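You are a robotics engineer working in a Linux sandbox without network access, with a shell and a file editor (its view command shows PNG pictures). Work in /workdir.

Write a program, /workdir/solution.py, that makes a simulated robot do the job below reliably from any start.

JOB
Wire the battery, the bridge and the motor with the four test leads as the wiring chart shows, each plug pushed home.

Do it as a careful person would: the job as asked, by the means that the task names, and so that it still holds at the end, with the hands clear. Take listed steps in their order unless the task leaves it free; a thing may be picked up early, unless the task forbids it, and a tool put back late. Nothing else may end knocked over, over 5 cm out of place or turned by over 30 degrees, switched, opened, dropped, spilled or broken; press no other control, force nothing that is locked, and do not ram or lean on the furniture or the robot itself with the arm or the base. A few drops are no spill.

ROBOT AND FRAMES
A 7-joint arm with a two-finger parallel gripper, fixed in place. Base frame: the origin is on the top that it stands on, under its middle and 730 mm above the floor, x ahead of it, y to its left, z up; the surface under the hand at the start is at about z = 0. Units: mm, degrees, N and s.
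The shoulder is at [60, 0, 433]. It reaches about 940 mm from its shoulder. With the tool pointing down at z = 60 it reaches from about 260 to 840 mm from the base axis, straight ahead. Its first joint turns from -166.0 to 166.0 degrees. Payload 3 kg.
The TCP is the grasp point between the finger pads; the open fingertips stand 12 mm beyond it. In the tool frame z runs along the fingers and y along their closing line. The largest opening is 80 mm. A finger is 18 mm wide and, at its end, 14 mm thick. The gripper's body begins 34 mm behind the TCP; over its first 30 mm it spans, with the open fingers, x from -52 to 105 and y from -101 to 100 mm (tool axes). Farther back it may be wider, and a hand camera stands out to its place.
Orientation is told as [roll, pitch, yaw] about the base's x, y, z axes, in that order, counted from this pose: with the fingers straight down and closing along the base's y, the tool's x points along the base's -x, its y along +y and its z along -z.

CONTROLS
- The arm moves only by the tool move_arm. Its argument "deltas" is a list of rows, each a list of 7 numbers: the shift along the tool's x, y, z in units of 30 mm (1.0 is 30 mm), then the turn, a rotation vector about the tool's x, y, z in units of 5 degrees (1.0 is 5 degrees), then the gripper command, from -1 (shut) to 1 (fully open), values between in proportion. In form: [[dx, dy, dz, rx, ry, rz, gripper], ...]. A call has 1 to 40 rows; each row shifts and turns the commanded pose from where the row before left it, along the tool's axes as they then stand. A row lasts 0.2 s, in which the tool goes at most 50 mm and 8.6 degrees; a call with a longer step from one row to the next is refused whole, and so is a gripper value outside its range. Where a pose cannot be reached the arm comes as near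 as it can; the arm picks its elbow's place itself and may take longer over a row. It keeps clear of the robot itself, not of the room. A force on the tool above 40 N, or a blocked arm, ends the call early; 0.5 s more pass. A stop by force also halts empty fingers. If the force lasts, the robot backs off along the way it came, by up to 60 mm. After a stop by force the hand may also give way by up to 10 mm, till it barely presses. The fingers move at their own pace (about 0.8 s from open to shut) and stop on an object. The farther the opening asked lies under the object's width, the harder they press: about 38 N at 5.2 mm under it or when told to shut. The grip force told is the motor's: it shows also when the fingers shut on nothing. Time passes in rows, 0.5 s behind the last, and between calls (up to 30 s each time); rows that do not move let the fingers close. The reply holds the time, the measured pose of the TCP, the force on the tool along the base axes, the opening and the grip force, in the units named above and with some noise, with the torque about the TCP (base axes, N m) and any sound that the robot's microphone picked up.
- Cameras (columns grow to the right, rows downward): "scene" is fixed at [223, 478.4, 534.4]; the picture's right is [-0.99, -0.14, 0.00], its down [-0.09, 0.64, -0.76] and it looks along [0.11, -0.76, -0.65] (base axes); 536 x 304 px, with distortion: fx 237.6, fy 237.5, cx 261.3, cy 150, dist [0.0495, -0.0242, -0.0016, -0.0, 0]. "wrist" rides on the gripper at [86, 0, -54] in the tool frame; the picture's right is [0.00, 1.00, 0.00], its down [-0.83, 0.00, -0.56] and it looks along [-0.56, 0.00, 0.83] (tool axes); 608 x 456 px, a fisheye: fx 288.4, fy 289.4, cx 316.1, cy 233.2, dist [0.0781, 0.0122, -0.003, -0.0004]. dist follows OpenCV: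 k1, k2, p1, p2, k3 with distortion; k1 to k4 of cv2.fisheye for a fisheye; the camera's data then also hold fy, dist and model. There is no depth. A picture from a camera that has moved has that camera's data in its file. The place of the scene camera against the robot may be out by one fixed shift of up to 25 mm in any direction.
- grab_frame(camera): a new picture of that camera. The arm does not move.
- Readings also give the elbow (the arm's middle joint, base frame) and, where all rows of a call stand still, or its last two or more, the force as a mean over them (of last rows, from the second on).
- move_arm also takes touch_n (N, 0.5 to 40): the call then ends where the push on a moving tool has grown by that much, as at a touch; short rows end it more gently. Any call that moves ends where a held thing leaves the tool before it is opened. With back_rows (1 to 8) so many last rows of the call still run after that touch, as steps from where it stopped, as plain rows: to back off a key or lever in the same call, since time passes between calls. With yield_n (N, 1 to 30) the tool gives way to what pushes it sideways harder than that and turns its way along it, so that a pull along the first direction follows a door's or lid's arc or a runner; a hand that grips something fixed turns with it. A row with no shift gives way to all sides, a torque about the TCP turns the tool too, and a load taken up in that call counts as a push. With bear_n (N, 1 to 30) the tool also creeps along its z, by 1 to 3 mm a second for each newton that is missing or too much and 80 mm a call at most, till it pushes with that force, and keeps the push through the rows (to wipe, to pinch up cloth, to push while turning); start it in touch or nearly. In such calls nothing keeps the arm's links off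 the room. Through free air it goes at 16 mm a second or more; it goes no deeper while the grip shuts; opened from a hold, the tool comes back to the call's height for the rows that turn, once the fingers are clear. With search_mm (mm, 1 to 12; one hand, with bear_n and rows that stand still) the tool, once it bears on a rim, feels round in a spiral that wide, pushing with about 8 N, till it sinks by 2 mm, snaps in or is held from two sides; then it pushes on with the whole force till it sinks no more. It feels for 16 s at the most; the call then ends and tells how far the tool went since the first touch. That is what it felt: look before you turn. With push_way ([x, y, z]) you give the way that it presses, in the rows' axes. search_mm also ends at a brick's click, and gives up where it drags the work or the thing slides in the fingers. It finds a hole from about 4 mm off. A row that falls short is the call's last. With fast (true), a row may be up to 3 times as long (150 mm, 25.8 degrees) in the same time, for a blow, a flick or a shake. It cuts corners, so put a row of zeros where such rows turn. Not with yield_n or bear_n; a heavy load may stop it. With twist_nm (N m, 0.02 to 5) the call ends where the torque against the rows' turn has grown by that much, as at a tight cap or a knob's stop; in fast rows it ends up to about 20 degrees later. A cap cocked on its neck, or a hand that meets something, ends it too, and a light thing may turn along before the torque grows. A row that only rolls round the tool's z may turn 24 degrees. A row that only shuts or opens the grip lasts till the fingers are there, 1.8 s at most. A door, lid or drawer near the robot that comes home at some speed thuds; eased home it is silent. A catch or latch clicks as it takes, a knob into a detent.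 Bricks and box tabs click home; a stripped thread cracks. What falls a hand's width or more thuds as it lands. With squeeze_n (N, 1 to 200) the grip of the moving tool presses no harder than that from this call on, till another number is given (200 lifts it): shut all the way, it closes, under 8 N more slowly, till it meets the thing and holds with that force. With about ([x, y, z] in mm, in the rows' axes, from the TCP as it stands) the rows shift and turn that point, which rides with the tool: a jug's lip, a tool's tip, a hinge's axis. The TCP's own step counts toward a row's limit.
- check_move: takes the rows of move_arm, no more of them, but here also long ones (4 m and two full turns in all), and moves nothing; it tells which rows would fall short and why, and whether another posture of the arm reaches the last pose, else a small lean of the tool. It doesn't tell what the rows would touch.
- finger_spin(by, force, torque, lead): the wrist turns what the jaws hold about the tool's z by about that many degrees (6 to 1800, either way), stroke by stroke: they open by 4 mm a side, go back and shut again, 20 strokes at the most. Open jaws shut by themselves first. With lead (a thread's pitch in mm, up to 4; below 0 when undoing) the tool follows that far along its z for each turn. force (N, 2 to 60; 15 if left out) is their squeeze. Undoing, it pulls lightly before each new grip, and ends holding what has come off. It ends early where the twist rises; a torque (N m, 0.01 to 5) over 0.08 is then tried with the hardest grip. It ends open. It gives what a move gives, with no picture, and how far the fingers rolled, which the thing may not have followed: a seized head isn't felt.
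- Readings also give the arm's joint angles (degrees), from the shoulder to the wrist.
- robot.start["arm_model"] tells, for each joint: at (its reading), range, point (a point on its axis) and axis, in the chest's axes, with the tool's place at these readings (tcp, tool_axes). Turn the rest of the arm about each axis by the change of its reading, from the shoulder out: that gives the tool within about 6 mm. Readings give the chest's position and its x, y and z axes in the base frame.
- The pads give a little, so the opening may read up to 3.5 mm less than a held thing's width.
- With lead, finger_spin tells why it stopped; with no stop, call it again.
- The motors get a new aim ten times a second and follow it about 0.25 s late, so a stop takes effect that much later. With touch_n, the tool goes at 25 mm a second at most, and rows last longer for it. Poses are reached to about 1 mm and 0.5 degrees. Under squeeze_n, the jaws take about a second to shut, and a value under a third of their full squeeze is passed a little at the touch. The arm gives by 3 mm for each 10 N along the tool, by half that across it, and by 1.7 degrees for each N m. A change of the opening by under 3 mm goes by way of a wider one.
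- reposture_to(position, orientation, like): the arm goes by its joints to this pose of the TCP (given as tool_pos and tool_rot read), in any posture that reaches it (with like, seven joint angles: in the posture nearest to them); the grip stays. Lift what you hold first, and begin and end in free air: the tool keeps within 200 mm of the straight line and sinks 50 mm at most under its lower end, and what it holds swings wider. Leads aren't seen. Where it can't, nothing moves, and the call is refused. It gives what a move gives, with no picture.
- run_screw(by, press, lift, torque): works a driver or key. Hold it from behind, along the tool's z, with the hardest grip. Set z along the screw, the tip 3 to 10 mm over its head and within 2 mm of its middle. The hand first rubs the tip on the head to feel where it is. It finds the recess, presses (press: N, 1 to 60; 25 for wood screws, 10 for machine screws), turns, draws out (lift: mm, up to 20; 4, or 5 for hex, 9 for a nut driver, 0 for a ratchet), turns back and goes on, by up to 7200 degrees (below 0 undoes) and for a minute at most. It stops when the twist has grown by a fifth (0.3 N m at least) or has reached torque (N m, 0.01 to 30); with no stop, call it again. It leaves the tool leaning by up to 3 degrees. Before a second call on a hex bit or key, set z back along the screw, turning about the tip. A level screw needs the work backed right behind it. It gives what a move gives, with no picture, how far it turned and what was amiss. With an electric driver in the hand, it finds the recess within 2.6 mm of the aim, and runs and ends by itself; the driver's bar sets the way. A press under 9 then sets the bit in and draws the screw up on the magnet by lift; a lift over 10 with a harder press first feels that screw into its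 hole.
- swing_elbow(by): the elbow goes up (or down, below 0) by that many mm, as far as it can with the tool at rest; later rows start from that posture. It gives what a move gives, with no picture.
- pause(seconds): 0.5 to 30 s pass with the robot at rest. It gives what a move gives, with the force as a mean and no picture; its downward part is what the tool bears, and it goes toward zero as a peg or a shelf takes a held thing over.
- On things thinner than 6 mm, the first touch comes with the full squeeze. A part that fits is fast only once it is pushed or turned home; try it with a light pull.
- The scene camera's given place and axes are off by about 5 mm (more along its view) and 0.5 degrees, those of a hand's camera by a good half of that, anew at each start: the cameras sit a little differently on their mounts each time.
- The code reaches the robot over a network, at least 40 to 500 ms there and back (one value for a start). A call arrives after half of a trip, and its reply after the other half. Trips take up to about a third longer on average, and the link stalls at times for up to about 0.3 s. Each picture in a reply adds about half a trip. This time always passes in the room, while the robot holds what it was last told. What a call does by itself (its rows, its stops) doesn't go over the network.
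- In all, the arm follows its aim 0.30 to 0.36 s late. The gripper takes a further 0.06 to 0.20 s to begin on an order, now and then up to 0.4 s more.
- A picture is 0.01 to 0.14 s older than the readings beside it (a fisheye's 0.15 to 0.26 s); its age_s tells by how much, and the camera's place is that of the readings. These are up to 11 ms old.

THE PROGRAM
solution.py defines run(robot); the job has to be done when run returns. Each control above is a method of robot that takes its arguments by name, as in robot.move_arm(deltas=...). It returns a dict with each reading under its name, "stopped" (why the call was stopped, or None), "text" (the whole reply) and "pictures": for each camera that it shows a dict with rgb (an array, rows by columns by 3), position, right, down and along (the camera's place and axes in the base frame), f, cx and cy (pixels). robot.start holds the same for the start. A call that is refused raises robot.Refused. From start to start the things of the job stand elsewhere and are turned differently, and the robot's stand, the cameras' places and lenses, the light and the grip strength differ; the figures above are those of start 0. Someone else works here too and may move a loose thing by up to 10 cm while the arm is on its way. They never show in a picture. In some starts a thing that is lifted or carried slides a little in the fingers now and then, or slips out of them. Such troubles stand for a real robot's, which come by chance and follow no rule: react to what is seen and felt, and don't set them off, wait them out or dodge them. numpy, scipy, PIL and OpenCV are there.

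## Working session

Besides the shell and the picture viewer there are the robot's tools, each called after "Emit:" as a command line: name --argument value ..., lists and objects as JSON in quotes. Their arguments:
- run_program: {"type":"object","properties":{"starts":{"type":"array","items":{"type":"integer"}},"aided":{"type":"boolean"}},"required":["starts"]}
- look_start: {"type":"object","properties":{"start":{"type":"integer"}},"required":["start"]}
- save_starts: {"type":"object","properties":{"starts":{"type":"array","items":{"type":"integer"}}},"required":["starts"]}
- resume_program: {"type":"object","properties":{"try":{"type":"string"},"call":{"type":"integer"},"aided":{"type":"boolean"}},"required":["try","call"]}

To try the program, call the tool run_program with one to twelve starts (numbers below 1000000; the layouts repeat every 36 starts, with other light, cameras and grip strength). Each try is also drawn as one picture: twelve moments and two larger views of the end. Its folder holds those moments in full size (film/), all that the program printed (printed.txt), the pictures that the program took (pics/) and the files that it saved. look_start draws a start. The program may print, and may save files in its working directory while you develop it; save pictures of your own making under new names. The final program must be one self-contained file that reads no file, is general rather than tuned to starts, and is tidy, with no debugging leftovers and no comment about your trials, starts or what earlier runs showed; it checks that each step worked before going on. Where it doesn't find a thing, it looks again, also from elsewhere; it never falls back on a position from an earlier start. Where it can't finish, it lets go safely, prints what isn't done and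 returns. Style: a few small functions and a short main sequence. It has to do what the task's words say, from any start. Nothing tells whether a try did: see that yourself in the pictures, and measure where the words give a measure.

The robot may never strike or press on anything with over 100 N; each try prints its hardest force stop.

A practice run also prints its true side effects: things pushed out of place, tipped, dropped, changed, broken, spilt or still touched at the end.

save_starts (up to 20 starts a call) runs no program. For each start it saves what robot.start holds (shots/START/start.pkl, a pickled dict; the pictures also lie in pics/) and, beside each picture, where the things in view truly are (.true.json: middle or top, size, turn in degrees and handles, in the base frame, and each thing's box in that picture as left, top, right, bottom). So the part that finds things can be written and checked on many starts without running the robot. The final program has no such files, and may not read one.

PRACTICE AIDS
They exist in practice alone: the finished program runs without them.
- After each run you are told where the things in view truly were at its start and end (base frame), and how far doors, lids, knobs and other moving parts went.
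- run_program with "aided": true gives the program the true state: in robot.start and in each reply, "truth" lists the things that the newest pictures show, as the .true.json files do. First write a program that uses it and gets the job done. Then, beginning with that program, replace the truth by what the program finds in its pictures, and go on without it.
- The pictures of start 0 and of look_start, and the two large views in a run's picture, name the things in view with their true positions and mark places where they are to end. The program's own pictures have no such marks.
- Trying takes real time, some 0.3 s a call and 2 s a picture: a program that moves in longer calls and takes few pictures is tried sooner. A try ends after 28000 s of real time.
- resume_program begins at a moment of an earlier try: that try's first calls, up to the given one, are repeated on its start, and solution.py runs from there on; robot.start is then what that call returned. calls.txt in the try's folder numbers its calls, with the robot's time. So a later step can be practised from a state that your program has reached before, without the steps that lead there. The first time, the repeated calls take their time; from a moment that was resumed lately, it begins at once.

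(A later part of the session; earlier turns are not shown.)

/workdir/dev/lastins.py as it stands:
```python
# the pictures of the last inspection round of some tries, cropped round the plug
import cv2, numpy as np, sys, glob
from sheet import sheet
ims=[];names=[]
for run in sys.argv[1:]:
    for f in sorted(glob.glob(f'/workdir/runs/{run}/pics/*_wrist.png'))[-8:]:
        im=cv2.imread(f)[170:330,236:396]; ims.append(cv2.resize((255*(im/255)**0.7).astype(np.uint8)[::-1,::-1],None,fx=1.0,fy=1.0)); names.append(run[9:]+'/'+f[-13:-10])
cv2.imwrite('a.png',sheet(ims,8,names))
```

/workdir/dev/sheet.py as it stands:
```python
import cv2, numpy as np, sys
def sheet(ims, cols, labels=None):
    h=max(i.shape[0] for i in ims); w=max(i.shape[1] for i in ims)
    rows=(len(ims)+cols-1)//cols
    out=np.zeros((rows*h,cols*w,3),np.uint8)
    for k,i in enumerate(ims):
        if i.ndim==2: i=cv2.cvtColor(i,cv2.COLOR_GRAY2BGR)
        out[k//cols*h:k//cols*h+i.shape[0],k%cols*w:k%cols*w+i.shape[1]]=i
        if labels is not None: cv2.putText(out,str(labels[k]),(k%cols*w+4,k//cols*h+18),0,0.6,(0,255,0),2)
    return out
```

View /workdir/runs/034_start160/film.png

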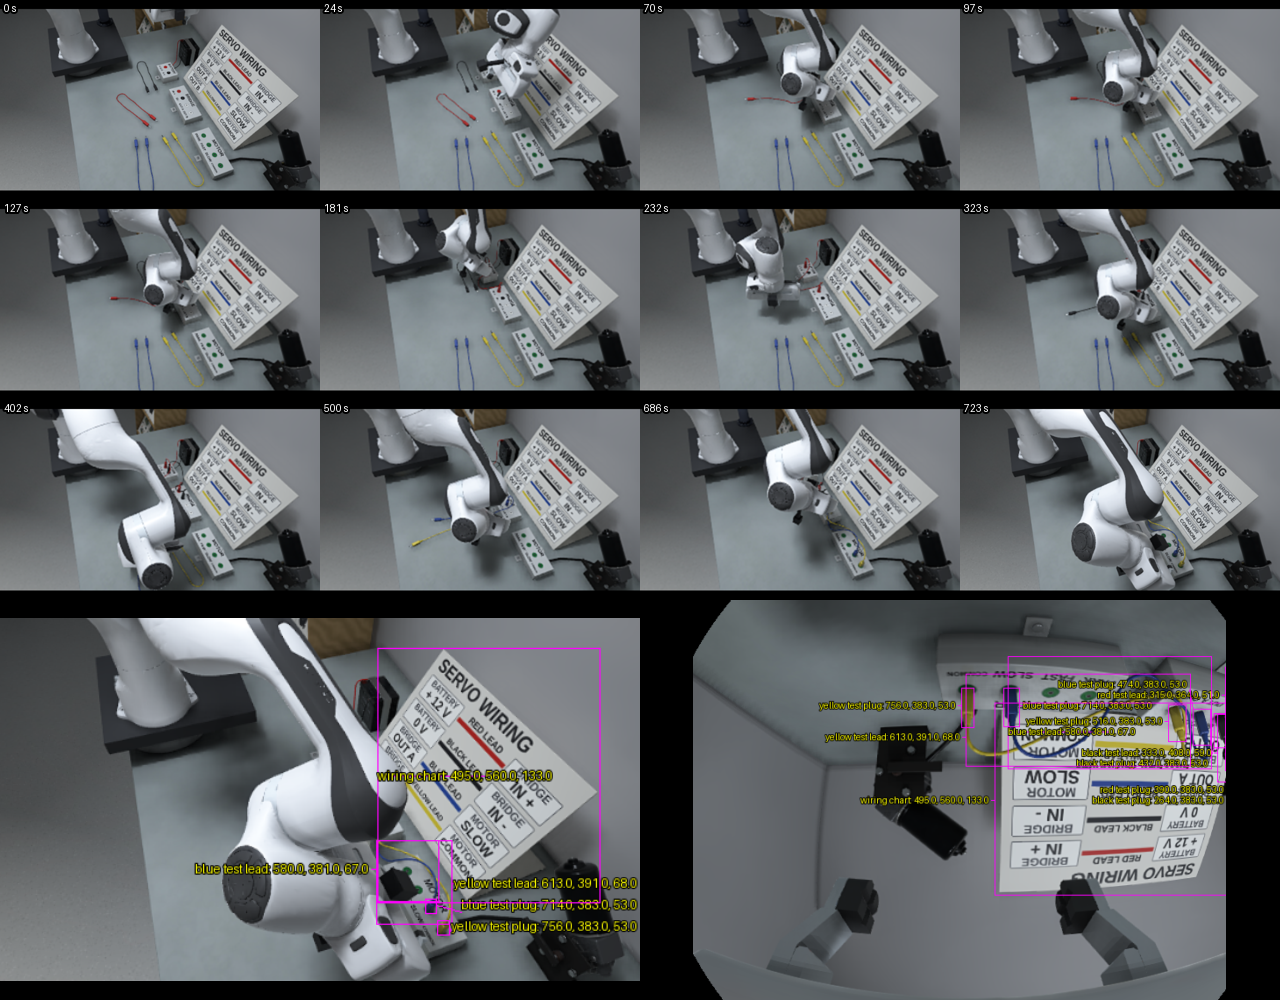

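View /workdir/runs/034_start166/film.png

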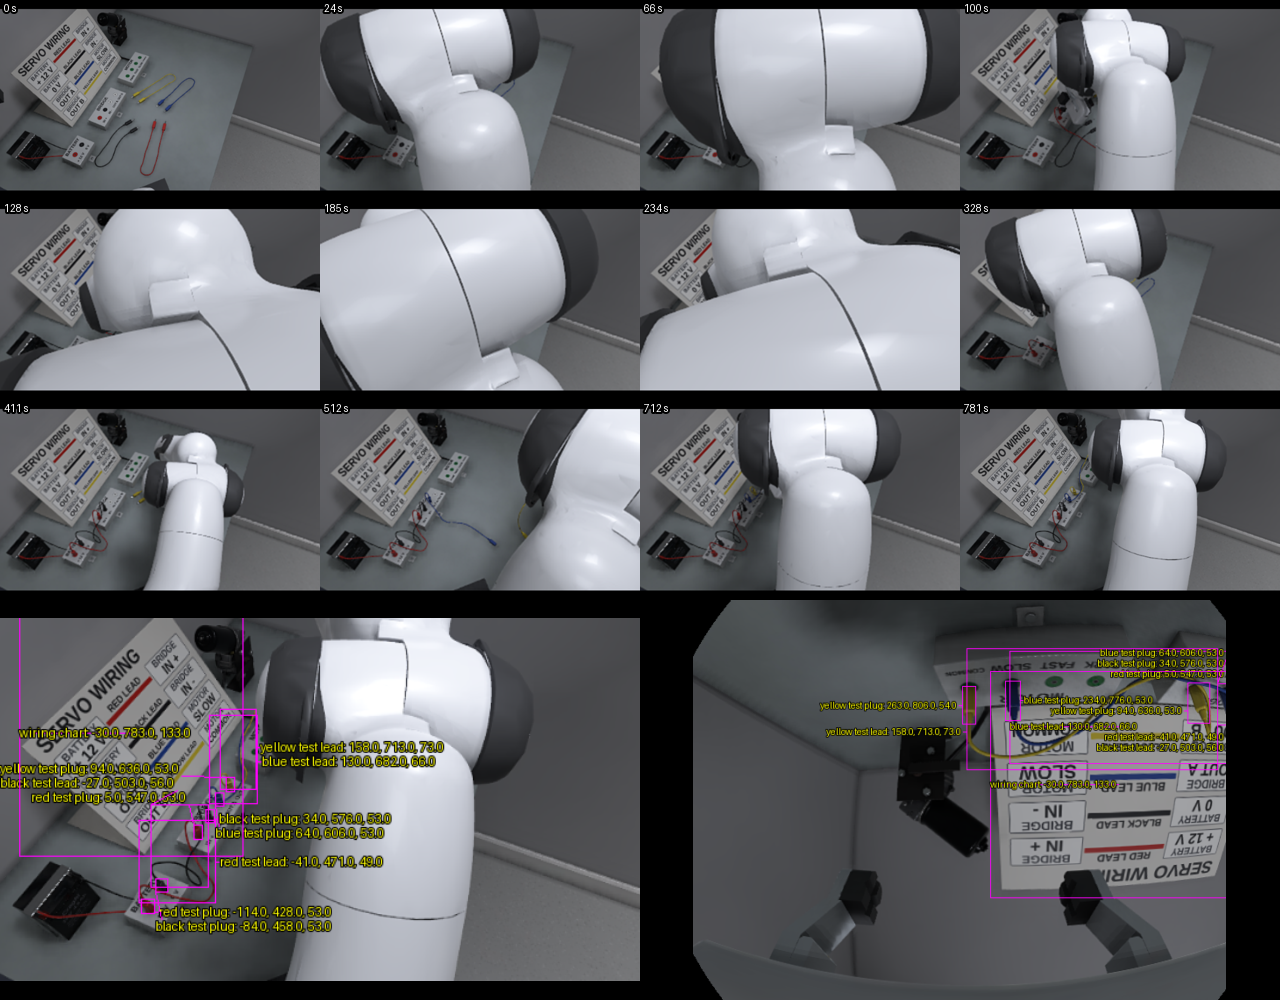

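Emit:
run_program --starts '[144,145,146,147,148,149,150,151,152,153,154,155]' --aided false

```text
start 144: the program ran to its end; ended at 612 s after 306 calls; force stops 0; side effects: none; picture: runs/035_start144/film.png
truly, at the start (base frame, mm): red test lead middle [230.0, 216.0, 2.0]; red test plug middle [330.0, 144.0, 6.0], turned -116.0 degrees; red test plug middle [348.0, 181.0, 6.0], turned -116.0 degrees; black test lead middle [349.0, 256.0, 2.0]; black test plug middle [464.0, 213.0, 6.0], turned -101.0 degrees; black test plug middle [471.0, 254.0, 6.0], turned -101.0 degrees; blue test lead middle [707.0, 161.0, 2.0]; blue test plug middle [585.0, 171.0, 6.0], turned 76.0 degrees; blue test plug middle [596.0, 211.0, 6.0], turned 76.0 degrees; yellow test lead middle [709.0, 242.0, 2.0]; yellow test plug middle [588.0, 263.0, 6.0], turned 71.0 degrees; yellow test plug middle [602.0, 302.0, 6.0], turned 71.0 degrees
truly, at the end (base frame, mm): red test lead middle [307.0, 365.0, 49.0]; red test plug middle [222.0, 383.0, 53.0], turned 100.0 degrees; red test plug middle [390.0, 383.0, 53.0], turned -139.0 degrees; black test lead middle [334.0, 403.0, 58.0]; black test plug middle [432.0, 383.0, 53.0], turned -139.0 degrees; black test plug middle [264.0, 383.0, 53.0], turned 9.0 degrees; blue test lead middle [580.0, 381.0, 67.0]; blue test plug middle [714.0, 383.0, 53.0], turned -89.0 degrees; blue test plug middle [474.0, 383.0, 53.0], turned -140.0 degrees; yellow test lead middle [613.0, 391.0, 68.0]; yellow test plug middle [516.0, 383.0, 53.0], turned -130.0 degrees; yellow test plug middle [756.0, 383.0, 53.0], turned 1.0 degrees; wiring chart middle [443.0, 562.0, 133.0], turned 0.0 degrees

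start 145: the program ran to its end; ended at 644 s after 322 calls; force stops 0; side effects: none; picture: runs/035_start145/film.png
truly, at the start (base frame, mm): red test lead middle [383.0, 3.0, 2.0]; red test plug middle [504.0, 21.0, 6.0], turned -71.0 degrees; red test plug middle [491.0, 61.0, 6.0], turned -71.0 degrees; black test lead middle [351.0, 121.0, 2.0]; black test plug middle [473.0, 130.0, 6.0], turned -76.0 degrees; black test plug middle [462.0, 171.0, 6.0], turned -76.0 degrees; blue test lead middle [738.0, 55.0, 2.0]; blue test plug middle [616.0, 63.0, 6.0], turned 76.0 degrees; blue test plug middle [626.0, 104.0, 6.0], turned 76.0 degrees; yellow test lead middle [737.0, 208.0, 2.0]; yellow test plug middle [630.0, 152.0, 6.0], turned 113.0 degrees; yellow test plug middle [614.0, 191.0, 6.0], turned 113.0 degrees; wiring chart middle [503.0, 471.0, 133.0], turned 4.0 degrees
truly, at the end (base frame, mm): red test lead middle [323.0, 289.0, 58.0]; red test plug middle [390.0, 283.0, 53.0], turned -130.0 degrees; red test plug middle [222.0, 283.0, 53.0], turned -41.0 degrees; black test lead middle [336.0, 285.0, 60.0]; black test plug middle [432.0, 283.0, 53.0], turned -140.0 degrees; black test plug middle [264.0, 283.0, 53.0], turned 19.0 degrees; blue test lead middle [579.0, 277.0, 66.0]; blue test plug middle [714.0, 283.0, 53.0], turned -90.0 degrees; blue test plug middle [474.0, 283.0, 53.0], turned -139.0 degrees; yellow test lead middle [614.0, 275.0, 75.0]; yellow test plug middle [516.0, 283.0, 53.0], turned -130.0 degrees; yellow test plug middle [756.0, 283.0, 53.0], turned 102.0 degrees; wiring chart middle [503.0, 471.0, 133.0], turned 4.0 degrees

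start 146: the program ran to its end; ended at 586 s after 314 calls; force stops 0; side effects: none; picture: runs/035_start146/film.png
truly, at the start (base frame, mm): red test lead middle [269.0, -238.0, 2.0]; red test plug middle [383.0, -282.0, 6.0], turned -102.0 degrees; red test plug middle [391.0, -241.0, 6.0], turned -102.0 degrees; black test lead middle [274.0, -19.0, 2.0]; black test plug middle [347.0, -118.0, 6.0], turned -134.0 degrees; black test plug middle [376.0, -88.0, 6.0], turned -134.0 degrees; blue test lead middle [469.0, -456.0, 2.0]; blue test plug middle [421.0, -344.0, 6.0], turned 13.0 degrees; blue test plug middle [462.0, -334.0, 6.0], turned 13.0 degrees; yellow test lead middle [538.0, -305.0, 2.0]; yellow test plug middle [441.0, -230.0, 6.0], turned 43.0 degrees; yellow test plug middle [471.0, -201.0, 6.0], turned 43.0 degrees; wiring chart middle [681.0, -33.0, 133.0], turned -48.0 degrees
truly, at the end (base frame, mm): red test lead middle [433.0, -24.0, 58.0]; red test plug middle [476.0, -76.0, 53.0], turned 174.0 degrees; red test plug middle [357.0, 43.0, 53.0], turned -95.0 degrees; black test lead middle [440.0, -35.0, 59.0]; black test plug middle [506.0, -105.0, 53.0], turned 175.0 degrees; black test plug middle [387.0, 13.0, 53.0], turned -25.0 degrees; blue test lead middle [613.0, -209.0, 68.0]; blue test plug middle [705.0, -305.0, 53.0], turned -134.0 degrees; blue test plug middle [535.0, -135.0, 53.0], turned 174.0 degrees; yellow test lead middle [633.0, -236.0, 74.0]; yellow test plug middle [565.0, -165.0, 53.0], turned -175.0 degrees; yellow test plug middle [735.0, -335.0, 53.0], turned 57.0 degrees; wiring chart middle [681.0, -33.0, 133.0], turned -48.0 degrees

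start 147: the program ran to its end; ended at 646 s after 339 calls; force stops 0; side effects: none; picture: runs/035_start147/film.png
truly, at the start (base frame, mm): red test lead middle [287.0, -102.0, 2.0]; red test plug middle [366.0, -196.0, 6.0], turned -130.0 degrees; red test plug middle [393.0, -164.0, 6.0], turned -130.0 degrees; black test lead middle [333.0, 23.0, 2.0]; black test plug middle [391.0, -85.0, 6.0], turned -142.0 degrees; black test plug middle [424.0, -60.0, 6.0], turned -141.0 degrees; blue test lead middle [562.0, -376.0, 2.0]; blue test plug middle [451.0, -324.0, 6.0], turned 55.0 degrees; blue test plug middle [475.0, -290.0, 6.0], turned 55.0 degrees; yellow test lead middle [680.0, -336.0, 2.0]; yellow test plug middle [565.0, -297.0, 6.0], turned 66.0 degrees; yellow test plug middle [583.0, -258.0, 6.0], turned 66.0 degrees
truly, at the end (base frame, mm): red test lead middle [452.0, 7.0, 54.0]; red test plug middle [392.0, 78.0, 53.0], turned -15.0 degrees; red test plug middle [511.0, -40.0, 53.0], turned 175.0 degrees; black test lead middle [489.0, 12.0, 59.0]; black test plug middle [541.0, -70.0, 53.0], turned 176.0 degrees; black test plug middle [422.0, 48.0, 53.0], turned -35.0 degrees; blue test lead middle [644.0, -176.0, 66.0]; blue test plug middle [740.0, -269.0, 53.0], turned -135.0 degrees; blue test plug middle [571.0, -100.0, 53.0], turned 175.0 degrees; yellow test lead middle [672.0, -191.0, 72.0]; yellow test plug middle [600.0, -129.0, 53.0], turned -174.0 degrees; yellow test plug middle [770.0, -299.0, 53.0], turned -34.0 degrees; wiring chart middle [689.0, 36.0, 133.0], turned -45.0 degrees

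start 148: the program ran to its end; ended at 770 s after 423 calls; force stops 1, the hardest at 40 N; side effects: none; picture: runs/035_start148/film.png
truly, at the start (base frame, mm): red test lead middle [151.0, -357.0, 2.0]; red test plug middle [102.0, -467.0, 6.0], turned 161.0 degrees; red test plug middle [142.0, -481.0, 6.0], turned 161.0 degrees; black test lead middle [246.0, -235.0, 2.0]; black test plug middle [188.0, -343.0, 6.0], turned 161.0 degrees; black test plug middle [228.0, -356.0, 6.0], turned 161.0 degrees; blue test lead middle [152.0, -600.0, 2.0]; blue test plug middle [190.0, -497.0, 6.0], turned -11.0 degrees; blue test plug middle [232.0, -504.0, 6.0], turned -11.0 degrees; yellow test lead middle [207.0, -718.0, 2.0]; yellow test plug middle [181.0, -598.0, 6.0], turned 2.0 degrees; yellow test plug middle [223.0, -596.0, 6.0], turned 2.0 degrees; wiring chart middle [531.0, -498.0, 133.0], turned -90.0 degrees
truly, at the end (base frame, mm): red test lead middle [315.0, -303.0, 50.0]; red test plug middle [333.0, -222.0, 53.0], turned 10.0 degrees; red test plug middle [333.0, -390.0, 53.0], turned 130.0 degrees; black test lead middle [334.0, -338.0, 55.0]; black test plug middle [333.0, -432.0, 53.0], turned 130.0 degrees; blue test lead middle [315.0, -593.0, 56.0]; blue test plug middle [333.0, -474.0, 53.0], turned 130.0 degrees; blue test plug middle [333.0, -714.0, 53.0], turned -87.0 degrees; yellow test lead middle [327.0, -630.0, 77.0]; yellow test plug middle [333.0, -516.0, 53.0], turned 141.0 degrees; yellow test plug middle [334.0, -756.0, 53.0], turned 81.0 degrees; wiring chart middle [531.0, -498.0, 133.0], turned -90.0 degrees

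start 149: the program ran to its end; ended at 727 s after 374 calls; force stops 0; side effects: none; picture: runs/035_start149/film.png
truly, at the start (base frame, mm): red test lead middle [329.0, 14.0, 2.0]; red test plug middle [415.0, -73.0, 6.0], turned -126.0 degrees; red test plug middle [439.0, -39.0, 6.0], turned -126.0 degrees; black test lead middle [296.0, 86.0, 3.0]; black test plug middle [411.0, 51.0, 6.0], turned -102.0 degrees; black test plug middle [419.0, 92.0, 6.0], turned -102.0 degrees; blue test lead middle [685.0, -112.0, 2.0]; blue test plug middle [569.0, -72.0, 6.0], turned 61.0 degrees; blue test plug middle [589.0, -35.0, 6.0], turned 61.0 degrees; yellow test lead middle [634.0, 27.0, 2.0]; yellow test plug middle [514.0, 5.0, 6.0], turned 90.0 degrees; yellow test plug middle [513.0, 47.0, 6.0], turned 90.0 degrees; wiring chart middle [501.0, 367.0, 133.0], turned 1.0 degrees
truly, at the end (base frame, mm): red test lead middle [316.0, 170.0, 52.0]; red test plug middle [222.0, 183.0, 53.0], turned 50.0 degrees; red test plug middle [390.0, 183.0, 53.0], turned -130.0 degrees; black test lead middle [334.0, 208.0, 58.0]; black test plug middle [432.0, 183.0, 53.0], turned -139.0 degrees; black test plug middle [264.0, 183.0, 53.0], turned 40.0 degrees; blue test lead middle [575.0, 190.0, 66.0]; blue test plug middle [714.0, 183.0, 53.0], turned -89.0 degrees; blue test plug middle [474.0, 183.0, 53.0], turned -140.0 degrees; yellow test lead middle [614.0, 185.0, 74.0]; yellow test plug middle [756.0, 182.0, 53.0], turned -80.0 degrees; yellow test plug middle [516.0, 183.0, 53.0], turned -130.0 degrees; wiring chart middle [501.0, 367.0, 133.0], turned 1.0 degrees

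start 150: the program ran to its end; ended at 674 s after 314 calls; force stops 0; side effects: none; picture: runs/035_start150/film.png
truly, at the start (base frame, mm): red test lead middle [260.0, 233.0, 2.0]; red test plug middle [357.0, 159.0, 6.0], turned -117.0 degrees; red test plug middle [377.0, 197.0, 6.0], turned -117.0 degrees; black test lead middle [249.0, 304.0, 4.0]; black test plug middle [358.0, 257.0, 6.0], turned -109.0 degrees; black test plug middle [371.0, 297.0, 6.0], turned -109.0 degrees; blue test lead middle [689.0, 137.0, 2.0]; blue test plug middle [567.0, 131.0, 6.0], turned 83.0 degrees; blue test plug middle [572.0, 172.0, 6.0], turned 83.0 degrees; yellow test lead middle [601.0, 199.0, 2.0]; yellow test plug middle [476.0, 215.0, 6.0], turned 61.0 degrees; yellow test plug middle [497.0, 252.0, 6.0], turned 61.0 degrees; wiring chart middle [465.0, 572.0, 133.0], turned 1.0 degrees
truly, at the end (base frame, mm): red test lead middle [313.0, 363.0, 53.0]; red test plug middle [222.0, 383.0, 53.0], turned 11.0 degrees; red test plug middle [390.0, 383.0, 53.0], turned -140.0 degrees; black test lead middle [324.0, 390.0, 70.0]; black test plug middle [432.0, 383.0, 53.0], turned -139.0 degrees; black test plug middle [264.0, 383.0, 53.0], turned 10.0 degrees; blue test lead middle [579.0, 394.0, 67.0]; blue test plug middle [474.0, 383.0, 53.0], turned -139.0 degrees; blue test plug middle [714.0, 383.0, 53.0], turned 90.0 degrees; yellow test lead middle [618.0, 388.0, 75.0]; yellow test plug middle [756.0, 383.0, 53.0], turned -89.0 degrees; yellow test plug middle [516.0, 383.0, 53.0], turned -130.0 degrees; wiring chart middle [465.0, 572.0, 133.0], turned 1.0 degrees

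start 151: the program ran to its end; ended at 647 s after 316 calls; force stops 0; side effects: none; picture: runs/035_start151/film.png
truly, at the start (base frame, mm): red test lead middle [-23.0, 256.0, 3.0]; red test plug middle [81.0, 325.0, 6.0], turned -44.0 degrees; red test plug middle [49.0, 352.0, 6.0], turned -47.0 degrees; black test lead middle [30.0, 343.0, 2.0]; black test plug middle [106.0, 442.0, 6.0], turned -24.0 degrees; black test plug middle [65.0, 457.0, 6.0], turned -33.0 degrees; blue test lead middle [341.0, 665.0, 4.0]; blue test plug middle [339.0, 543.0, 6.0], turned 169.0 degrees; blue test plug middle [298.0, 550.0, 6.0], turned 169.0 degrees; yellow test lead middle [308.0, 607.0, 2.0]; yellow test plug middle [193.0, 564.0, 6.0], turned 101.0 degrees; yellow test plug middle [185.0, 606.0, 6.0], turned 101.0 degrees; wiring chart middle [-56.0, 759.0, 133.0], turned 45.0 degrees
truly, at the end (base frame, mm): red test lead middle [-32.0, 453.0, 54.0]; red test plug middle [5.0, 547.0, 53.0], turned -84.0 degrees; red test plug middle [-114.0, 428.0, 53.0], turned 55.0 degrees; black test lead middle [-28.0, 506.0, 56.0]; black test plug middle [35.0, 576.0, 53.0], turned -95.0 degrees; blue test lead middle [133.0, 681.0, 66.0]; blue test plug middle [234.0, 776.0, 53.0], turned -45.0 degrees; blue test plug middle [64.0, 606.0, 53.0], turned -96.0 degrees; yellow test lead middle [155.0, 717.0, 67.0]; yellow test plug middle [94.0, 636.0, 53.0], turned -85.0 degrees; yellow test plug middle [264.0, 806.0, 53.0], turned 35.0 degrees; wiring chart middle [-56.0, 759.0, 133.0], turned 45.0 degrees

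start 152: the program ran to its end; ended at 772 s after 363 calls; force stops 0; side effects: none; picture: runs/035_start152/film.png
truly, at the start (base frame, mm): red test lead middle [24.0, 331.0, 4.0]; red test plug middle [143.0, 354.0, 6.0], turned -64.0 degrees; red test plug middle [130.0, 395.0, 6.0], turned -68.0 degrees; black test lead middle [36.0, 326.0, 4.0]; black test plug middle [86.0, 439.0, 6.0], turned -12.0 degrees; black test plug middle [44.0, 446.0, 6.0], turned -22.0 degrees; blue test lead middle [265.0, 616.0, 2.0]; blue test plug middle [269.0, 494.0, 6.0], turned 172.0 degrees; blue test plug middle [227.0, 500.0, 6.0], turned 172.0 degrees; yellow test lead middle [272.0, 697.0, 3.0]; yellow test plug middle [220.0, 589.0, 6.0], turned 152.0 degrees; yellow test plug middle [183.0, 609.0, 6.0], turned 152.0 degrees; wiring chart middle [-79.0, 712.0, 133.0], turned 40.0 degrees
truly, at the end (base frame, mm): red test lead middle [-33.0, 477.0, 52.0]; red test plug middle [-114.0, 428.0, 53.0], turned 55.0 degrees; red test plug middle [5.0, 547.0, 53.0], turned -84.0 degrees; black test lead middle [-6.0, 501.0, 55.0]; black test plug middle [34.0, 576.0, 54.0], turned 86.0 degrees; black test plug middle [-84.0, 457.0, 53.0], turned -125.0 degrees; blue test lead middle [140.0, 678.0, 66.0]; blue test plug middle [234.0, 776.0, 53.0], turned -45.0 degrees; blue test plug middle [64.0, 606.0, 53.0], turned -95.0 degrees; yellow test lead middle [166.0, 700.0, 74.0]; yellow test plug middle [94.0, 636.0, 53.0], turned -85.0 degrees; yellow test plug middle [263.0, 806.0, 53.0], turned 125.0 degrees; wiring chart middle [-79.0, 712.0, 133.0], turned 40.0 degrees

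start 153: the program ran to its end; ended at 1020 s after 517 calls; force stops 0; side effects: none; picture: runs/035_start153/film.png
truly, at the start (base frame, mm): red test lead middle [328.0, 64.0, 2.0]; red test plug middle [436.0, 6.0, 6.0], turned -108.0 degrees; red test plug middle [449.0, 46.0, 6.0], turned -108.0 degrees; black test lead middle [256.0, 131.0, 3.0]; black test plug middle [367.0, 84.0, 6.0], turned -108.0 degrees; black test plug middle [380.0, 124.0, 6.0], turned -108.0 degrees; blue test lead middle [651.0, 103.0, 2.0]; blue test plug middle [565.0, 17.0, 6.0], turned 125.0 degrees; blue test plug middle [541.0, 51.0, 6.0], turned 125.0 degrees; yellow test lead middle [690.0, 160.0, 3.0]; yellow test plug middle [586.0, 121.0, 6.0], turned 120.0 degrees; yellow test plug middle [565.0, 157.0, 6.0], turned 120.0 degrees
truly, at the end (base frame, mm): red test lead middle [299.0, 218.0, 49.0]; red test plug middle [390.0, 233.0, 53.0], turned -130.0 degrees; red test plug middle [222.0, 233.0, 53.0], turned 50.0 degrees; black test lead middle [337.0, 256.0, 60.0]; black test plug middle [432.0, 233.0, 53.0], turned -140.0 degrees; black test plug middle [264.0, 233.0, 53.0], turned 19.0 degrees; blue test lead middle [580.0, 241.0, 66.0]; blue test plug middle [714.0, 233.0, 53.0], turned -89.0 degrees; blue test plug middle [474.0, 233.0, 53.0], turned -140.0 degrees; yellow test lead middle [616.0, 236.0, 74.0]; yellow test plug middle [516.0, 233.0, 53.0], turned -129.0 degrees; yellow test plug middle [756.0, 233.0, 53.0], turned 10.0 degrees; wiring chart middle [490.0, 404.0, 133.0], turned 0.0 degrees

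start 154: the program ran to its end; ended at 733 s after 320 calls; force stops 0; side effects: none; picture: runs/035_start154/film.png
truly, at the start (base frame, mm): red test lead middle [351.0, -98.0, 2.0]; red test plug middle [471.0, -77.0, 6.0], turned -70.0 degrees; red test plug middle [457.0, -37.0, 6.0], turned -70.0 degrees; black test lead middle [322.0, 17.0, 2.0]; black test plug middle [442.0, 46.0, 6.0], turned -66.0 degrees; black test plug middle [425.0, 84.0, 6.0], turned -66.0 degrees; blue test lead middle [671.0, -105.0, 2.0]; blue test plug middle [554.0, -70.0, 6.0], turned 64.0 degrees; blue test plug middle [572.0, -32.0, 6.0], turned 64.0 degrees; yellow test lead middle [719.0, 103.0, 2.0]; yellow test plug middle [610.0, 54.0, 6.0], turned 110.0 degrees; yellow test plug middle [595.0, 94.0, 6.0], turned 110.0 degrees
truly, at the end (base frame, mm): red test lead middle [325.0, 188.0, 60.0]; red test plug middle [390.0, 183.0, 53.0], turned -131.0 degrees; red test plug middle [222.0, 183.0, 53.0], turned -40.0 degrees; black test lead middle [377.0, 169.0, 62.0]; black test plug middle [432.0, 183.0, 53.0], turned -140.0 degrees; black test plug middle [264.0, 183.0, 53.0], turned -140.0 degrees; blue test lead middle [580.0, 179.0, 66.0]; blue test plug middle [714.0, 183.0, 53.0], turned -90.0 degrees; blue test plug middle [474.0, 183.0, 53.0], turned -140.0 degrees; yellow test lead middle [615.0, 177.0, 76.0]; yellow test plug middle [516.0, 183.0, 53.0], turned -130.0 degrees; yellow test plug middle [756.0, 183.0, 53.0], turned 101.0 degrees; wiring chart middle [455.0, 348.0, 133.0], turned -3.0 degrees

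start 155: the program ran to its end; ended at 835 s after 356 calls; force stops 0; side effects: none; picture: runs/035_start155/film.png
truly, at the start (base frame, mm): red test lead middle [239.0, 167.0, 2.0]; red test plug middle [357.0, 134.0, 6.0], turned -96.0 degrees; red test plug middle [361.0, 176.0, 6.0], turned -96.0 degrees; black test lead middle [294.0, 284.0, 2.0]; black test plug middle [397.0, 228.0, 6.0], turned -119.0 degrees; black test plug middle [418.0, 265.0, 6.0], turned -119.0 degrees; blue test lead middle [712.0, 109.0, 2.0]; blue test plug middle [601.0, 158.0, 6.0], turned 56.0 degrees; blue test plug middle [624.0, 193.0, 6.0], turned 56.0 degrees; yellow test lead middle [637.0, 220.0, 2.0]; yellow test plug middle [527.0, 170.0, 6.0], turned 71.0 degrees; yellow test plug middle [541.0, 210.0, 6.0], turned 71.0 degrees; wiring chart middle [486.0, 556.0, 133.0], turned 0.0 degrees
truly, at the end (base frame, mm): red test lead middle [314.0, 365.0, 54.0]; red test plug middle [390.0, 383.0, 53.0], turned -140.0 degrees; black test lead middle [350.0, 358.0, 54.0]; black test plug middle [432.0, 383.0, 53.0], turned -140.0 degrees; black test plug middle [264.0, 383.0, 53.0], turned -80.0 degrees; blue test lead middle [574.0, 377.0, 65.0]; blue test plug middle [714.0, 383.0, 53.0], turned -88.0 degrees; blue test plug middle [474.0, 383.0, 53.0], turned -140.0 degrees; yellow test lead middle [611.0, 385.0, 66.0]; yellow test plug middle [756.0, 383.0, 53.0], turned -180.0 degrees; yellow test plug middle [516.0, 383.0, 53.0], turned -129.0 degrees; wiring chart middle [486.0, 556.0, 133.0], turned 0.0 degrees
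```

```bash
cd /workdir; for d in runs/035_start*; do echo "$d printed: $(wc -c < $d/printed.txt) pics: $(ls $d/pics/*_wrist.png | wc -l)"; done
cd dev; python lastins.py 035_start144 035_start145 035_start146 035_start147 035_start149 035_start150; cp a.png b.png; python lastins.py 035_start148 035_start151 035_start152 035_start153 035_start154 035_start155
```

```text
runs/035_start144 printed: 0 pics: 46
runs/035_start145 printed: 0 pics: 53
runs/035_start146 printed: 0 pics: 52
runs/035_start147 printed: 0 pics: 46
runs/035_start148 printed: 0 pics: 65
runs/035_start149 printed: 0 pics: 50
runs/035_start150 printed: 0 pics: 46
runs/035_start151 printed: 0 pics: 49
runs/035_start152 printed: 0 pics: 57
runs/035_start153 printed: 0 pics: 70
runs/035_start154 printed: 0 pics: 50
runs/035_start155 printed: 0 pics: 52
```

View /workdir/dev/a.png

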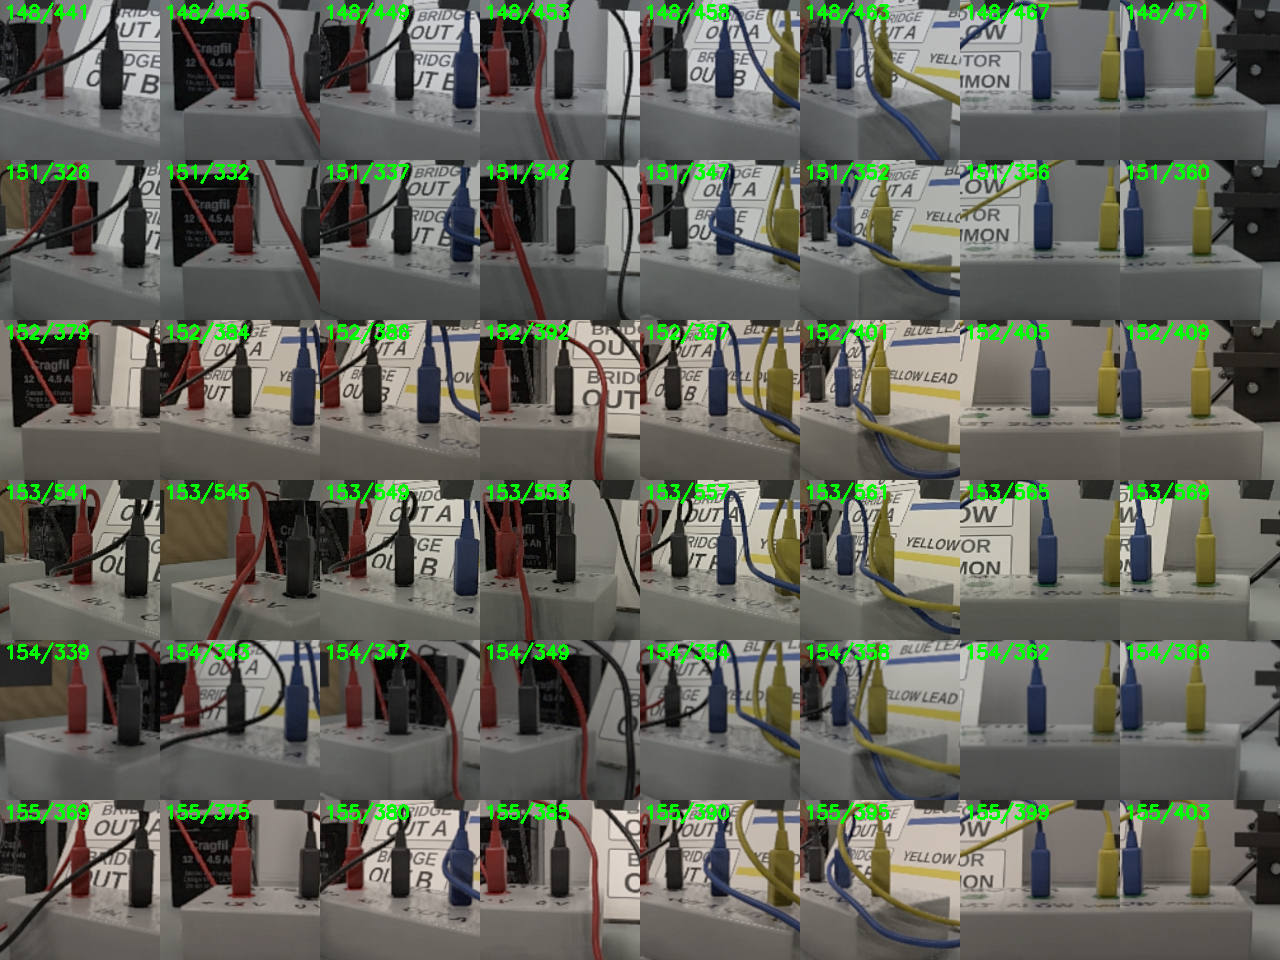

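View /workdir/dev/b.png

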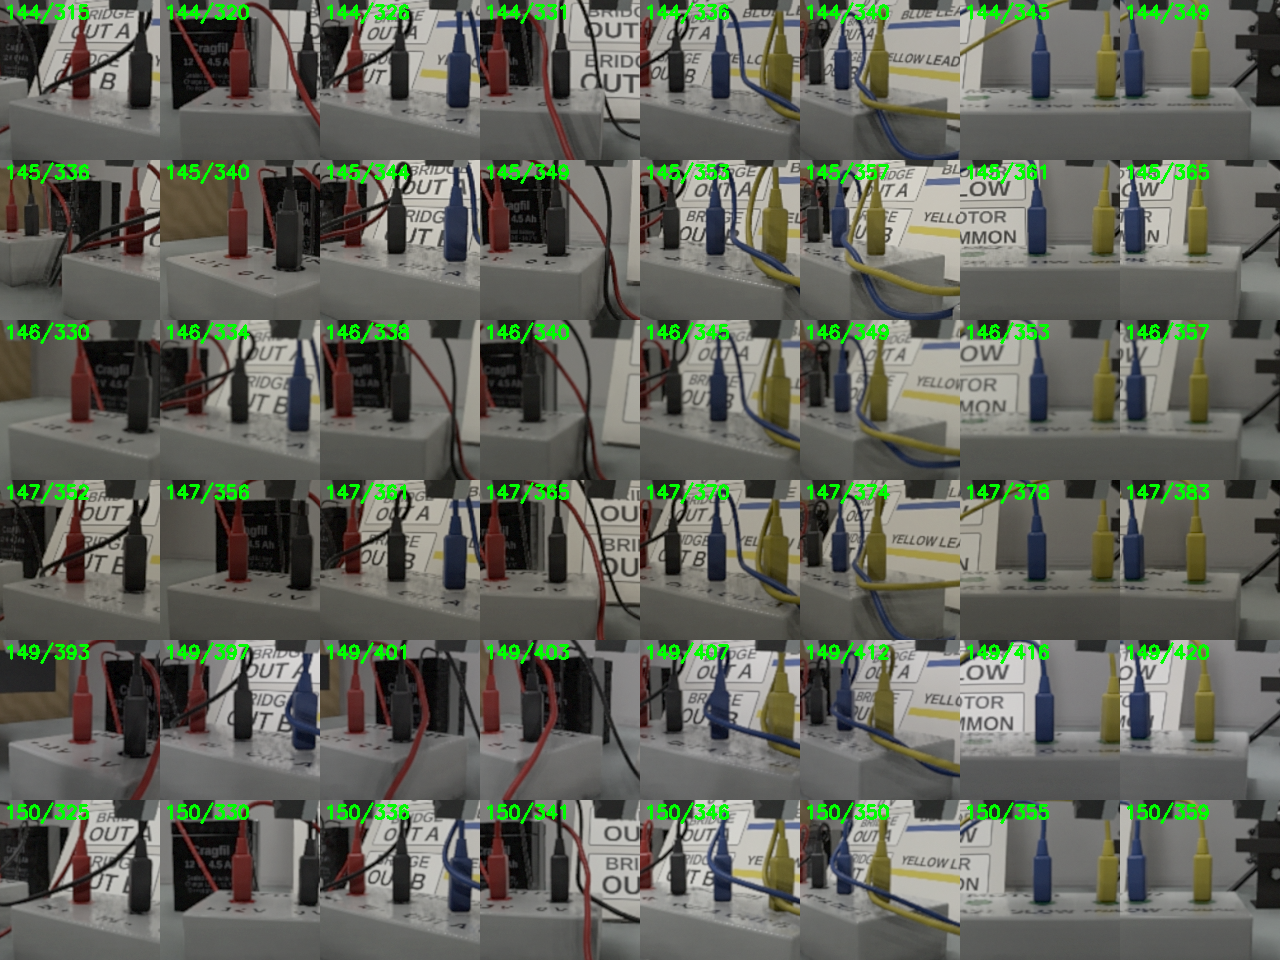

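```bash
cd /workdir/dev; python - <<'E'
import cv2, numpy as np, glob
from sheet import sheet
for run,out in (('035_start148','a.png'),('035_start153','b.png')):
    fs=sorted(glob.glob(f'/workdir/runs/{run}/pics/*_wrist.png'))[6:-8]
    ims=[cv2.resize((255*(cv2.imread(f)[20:380,70:550]/255)**0.7).astype(np.uint8),(220,165),interpolation=cv2.INTER_AREA) for f in fs]
    cv2.imwrite(out,sheet(ims,8,[f[-13:-10] for f in fs]))
E
cd /workdir; for s in 148 153; do echo == $s; awk '{c=substr($4,1,1); if (c=="g") printf " G%s ", $1; else printf "%s", c}' runs/035_start$s/calls.txt | fold -w 200; echo; done; cmp solution.py dev/final_v4.py && echo same; grep -n -E "open\(|imwrite|imread|truth|pickle|print\(" solution.py
```

```text
== 148
mr G3 r G5 r G7 rr G10 r G12 r G14 r G16 rrm G20 mmmmrrrmmrmmmmmmmmmmmm G43 mrr G47 r G49 rm G52 mmmmrrrrmmmmmmmmmmmrm G74 mrr G78 r G80 rrm G84 mmmmrrrmmrmmmmmmmmmmmmmmmrm G112 mrr G116 r G118 rm G12
1 mmmmrrrrmmmmmmmmmmmrm G143 mrr G147 r G149 rm G152 mmmmrrmmrmmmmmmmmmmmm G174 mr G177 r G179 rm G182 mmmmrmmmmmr G194 r G196 rrm G200 mmmmrmmrmmmmmmmmmmmrm G222 mr G225 r G227 rm G230 mmmmrrmmmmmmmm
mmmmmmmmmmmrm G258 mrr G262 r G264 rrm G268 mmmmrmmmmmr G280 r G282 rm G285 mmmmrmmmmmr G297 r G299 rm G302 mmmmrmmmmmr G314 r G316 rm G319 mmmmrmmmmmr G331 r G333 rm G336 mmmmrmmmmmr G348 r G350 rrm 
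G354 mmmmrrmmmmmmmmmmmmmmmmmmmmmmmm G385 mrm G389 m G391 mrm G395 mrm G399 mrm G403 mrrm G408 mrm G412 mrm G416 mrm G420 mmm
== 153
mr G3 r G5 r G7 rr G10 r G12 r G14 rr G17 rrm G21 mmmmrrrmmrmmmmmmmmmmmrm G45 mr G48 rr G51 rrm G55 mmmmrrrmmmmmmmmmmmrm G76 mrr G80 rr G83 rrm G87 mmmmrmmmmmrr G100 rr G103 rrm G107 mmmmrrrmmrmmmmmmm
mmmmrm G131 mrr G135 rr G138 rrm G142 mmmmrrrrmmmmmmmmmmmrm G164 mrr G168 r G170 rm G173 mmmmrrmmrmmmmmmmmmmmm G195 mr G198 r G200 rm G203 mmmmrmmmmmr G215 r G217 rm G220 mmmmrmmrmmmmmmmmmmmmmmmm G245
 mr G248 r G250 rm G253 mmmmrrmmmmmmmmmmmrm G273 mrr G277 r G279 rm G282 mmmmrrmmmmmmmmmmmmmmmmmmmmmmmmmmmmmmmmmmmmmmmmmmmmmmmmmmmmmmmmmmmmmrrmmmmmmmr G360 r G362 rm G365 mmmmrmmmmmr G377 r G379 rm G3
82 mmmmrmmmmmr G394 r G396 rm G399 mmmmrmmmmmr G411 r G413 rm G416 mmmmrmmmmmr G428 r G430 rm G433 mmmmrmmmmmrr G446 r G448 rm G451 mmmmrrmmmmmmmmmmmmmmmmmmmmmmmm G482 mrm G486 mrm G490 mrm G494 mrm G
498 mrm G502 mrm G506 mrm G510 mrm G514 mmm
same
1011:        print("Not done: the sockets were not found, so no lead is plugged in.")
1022:            print(f"Not done: no {colour} plug was seen to be home in {socket}.")
```

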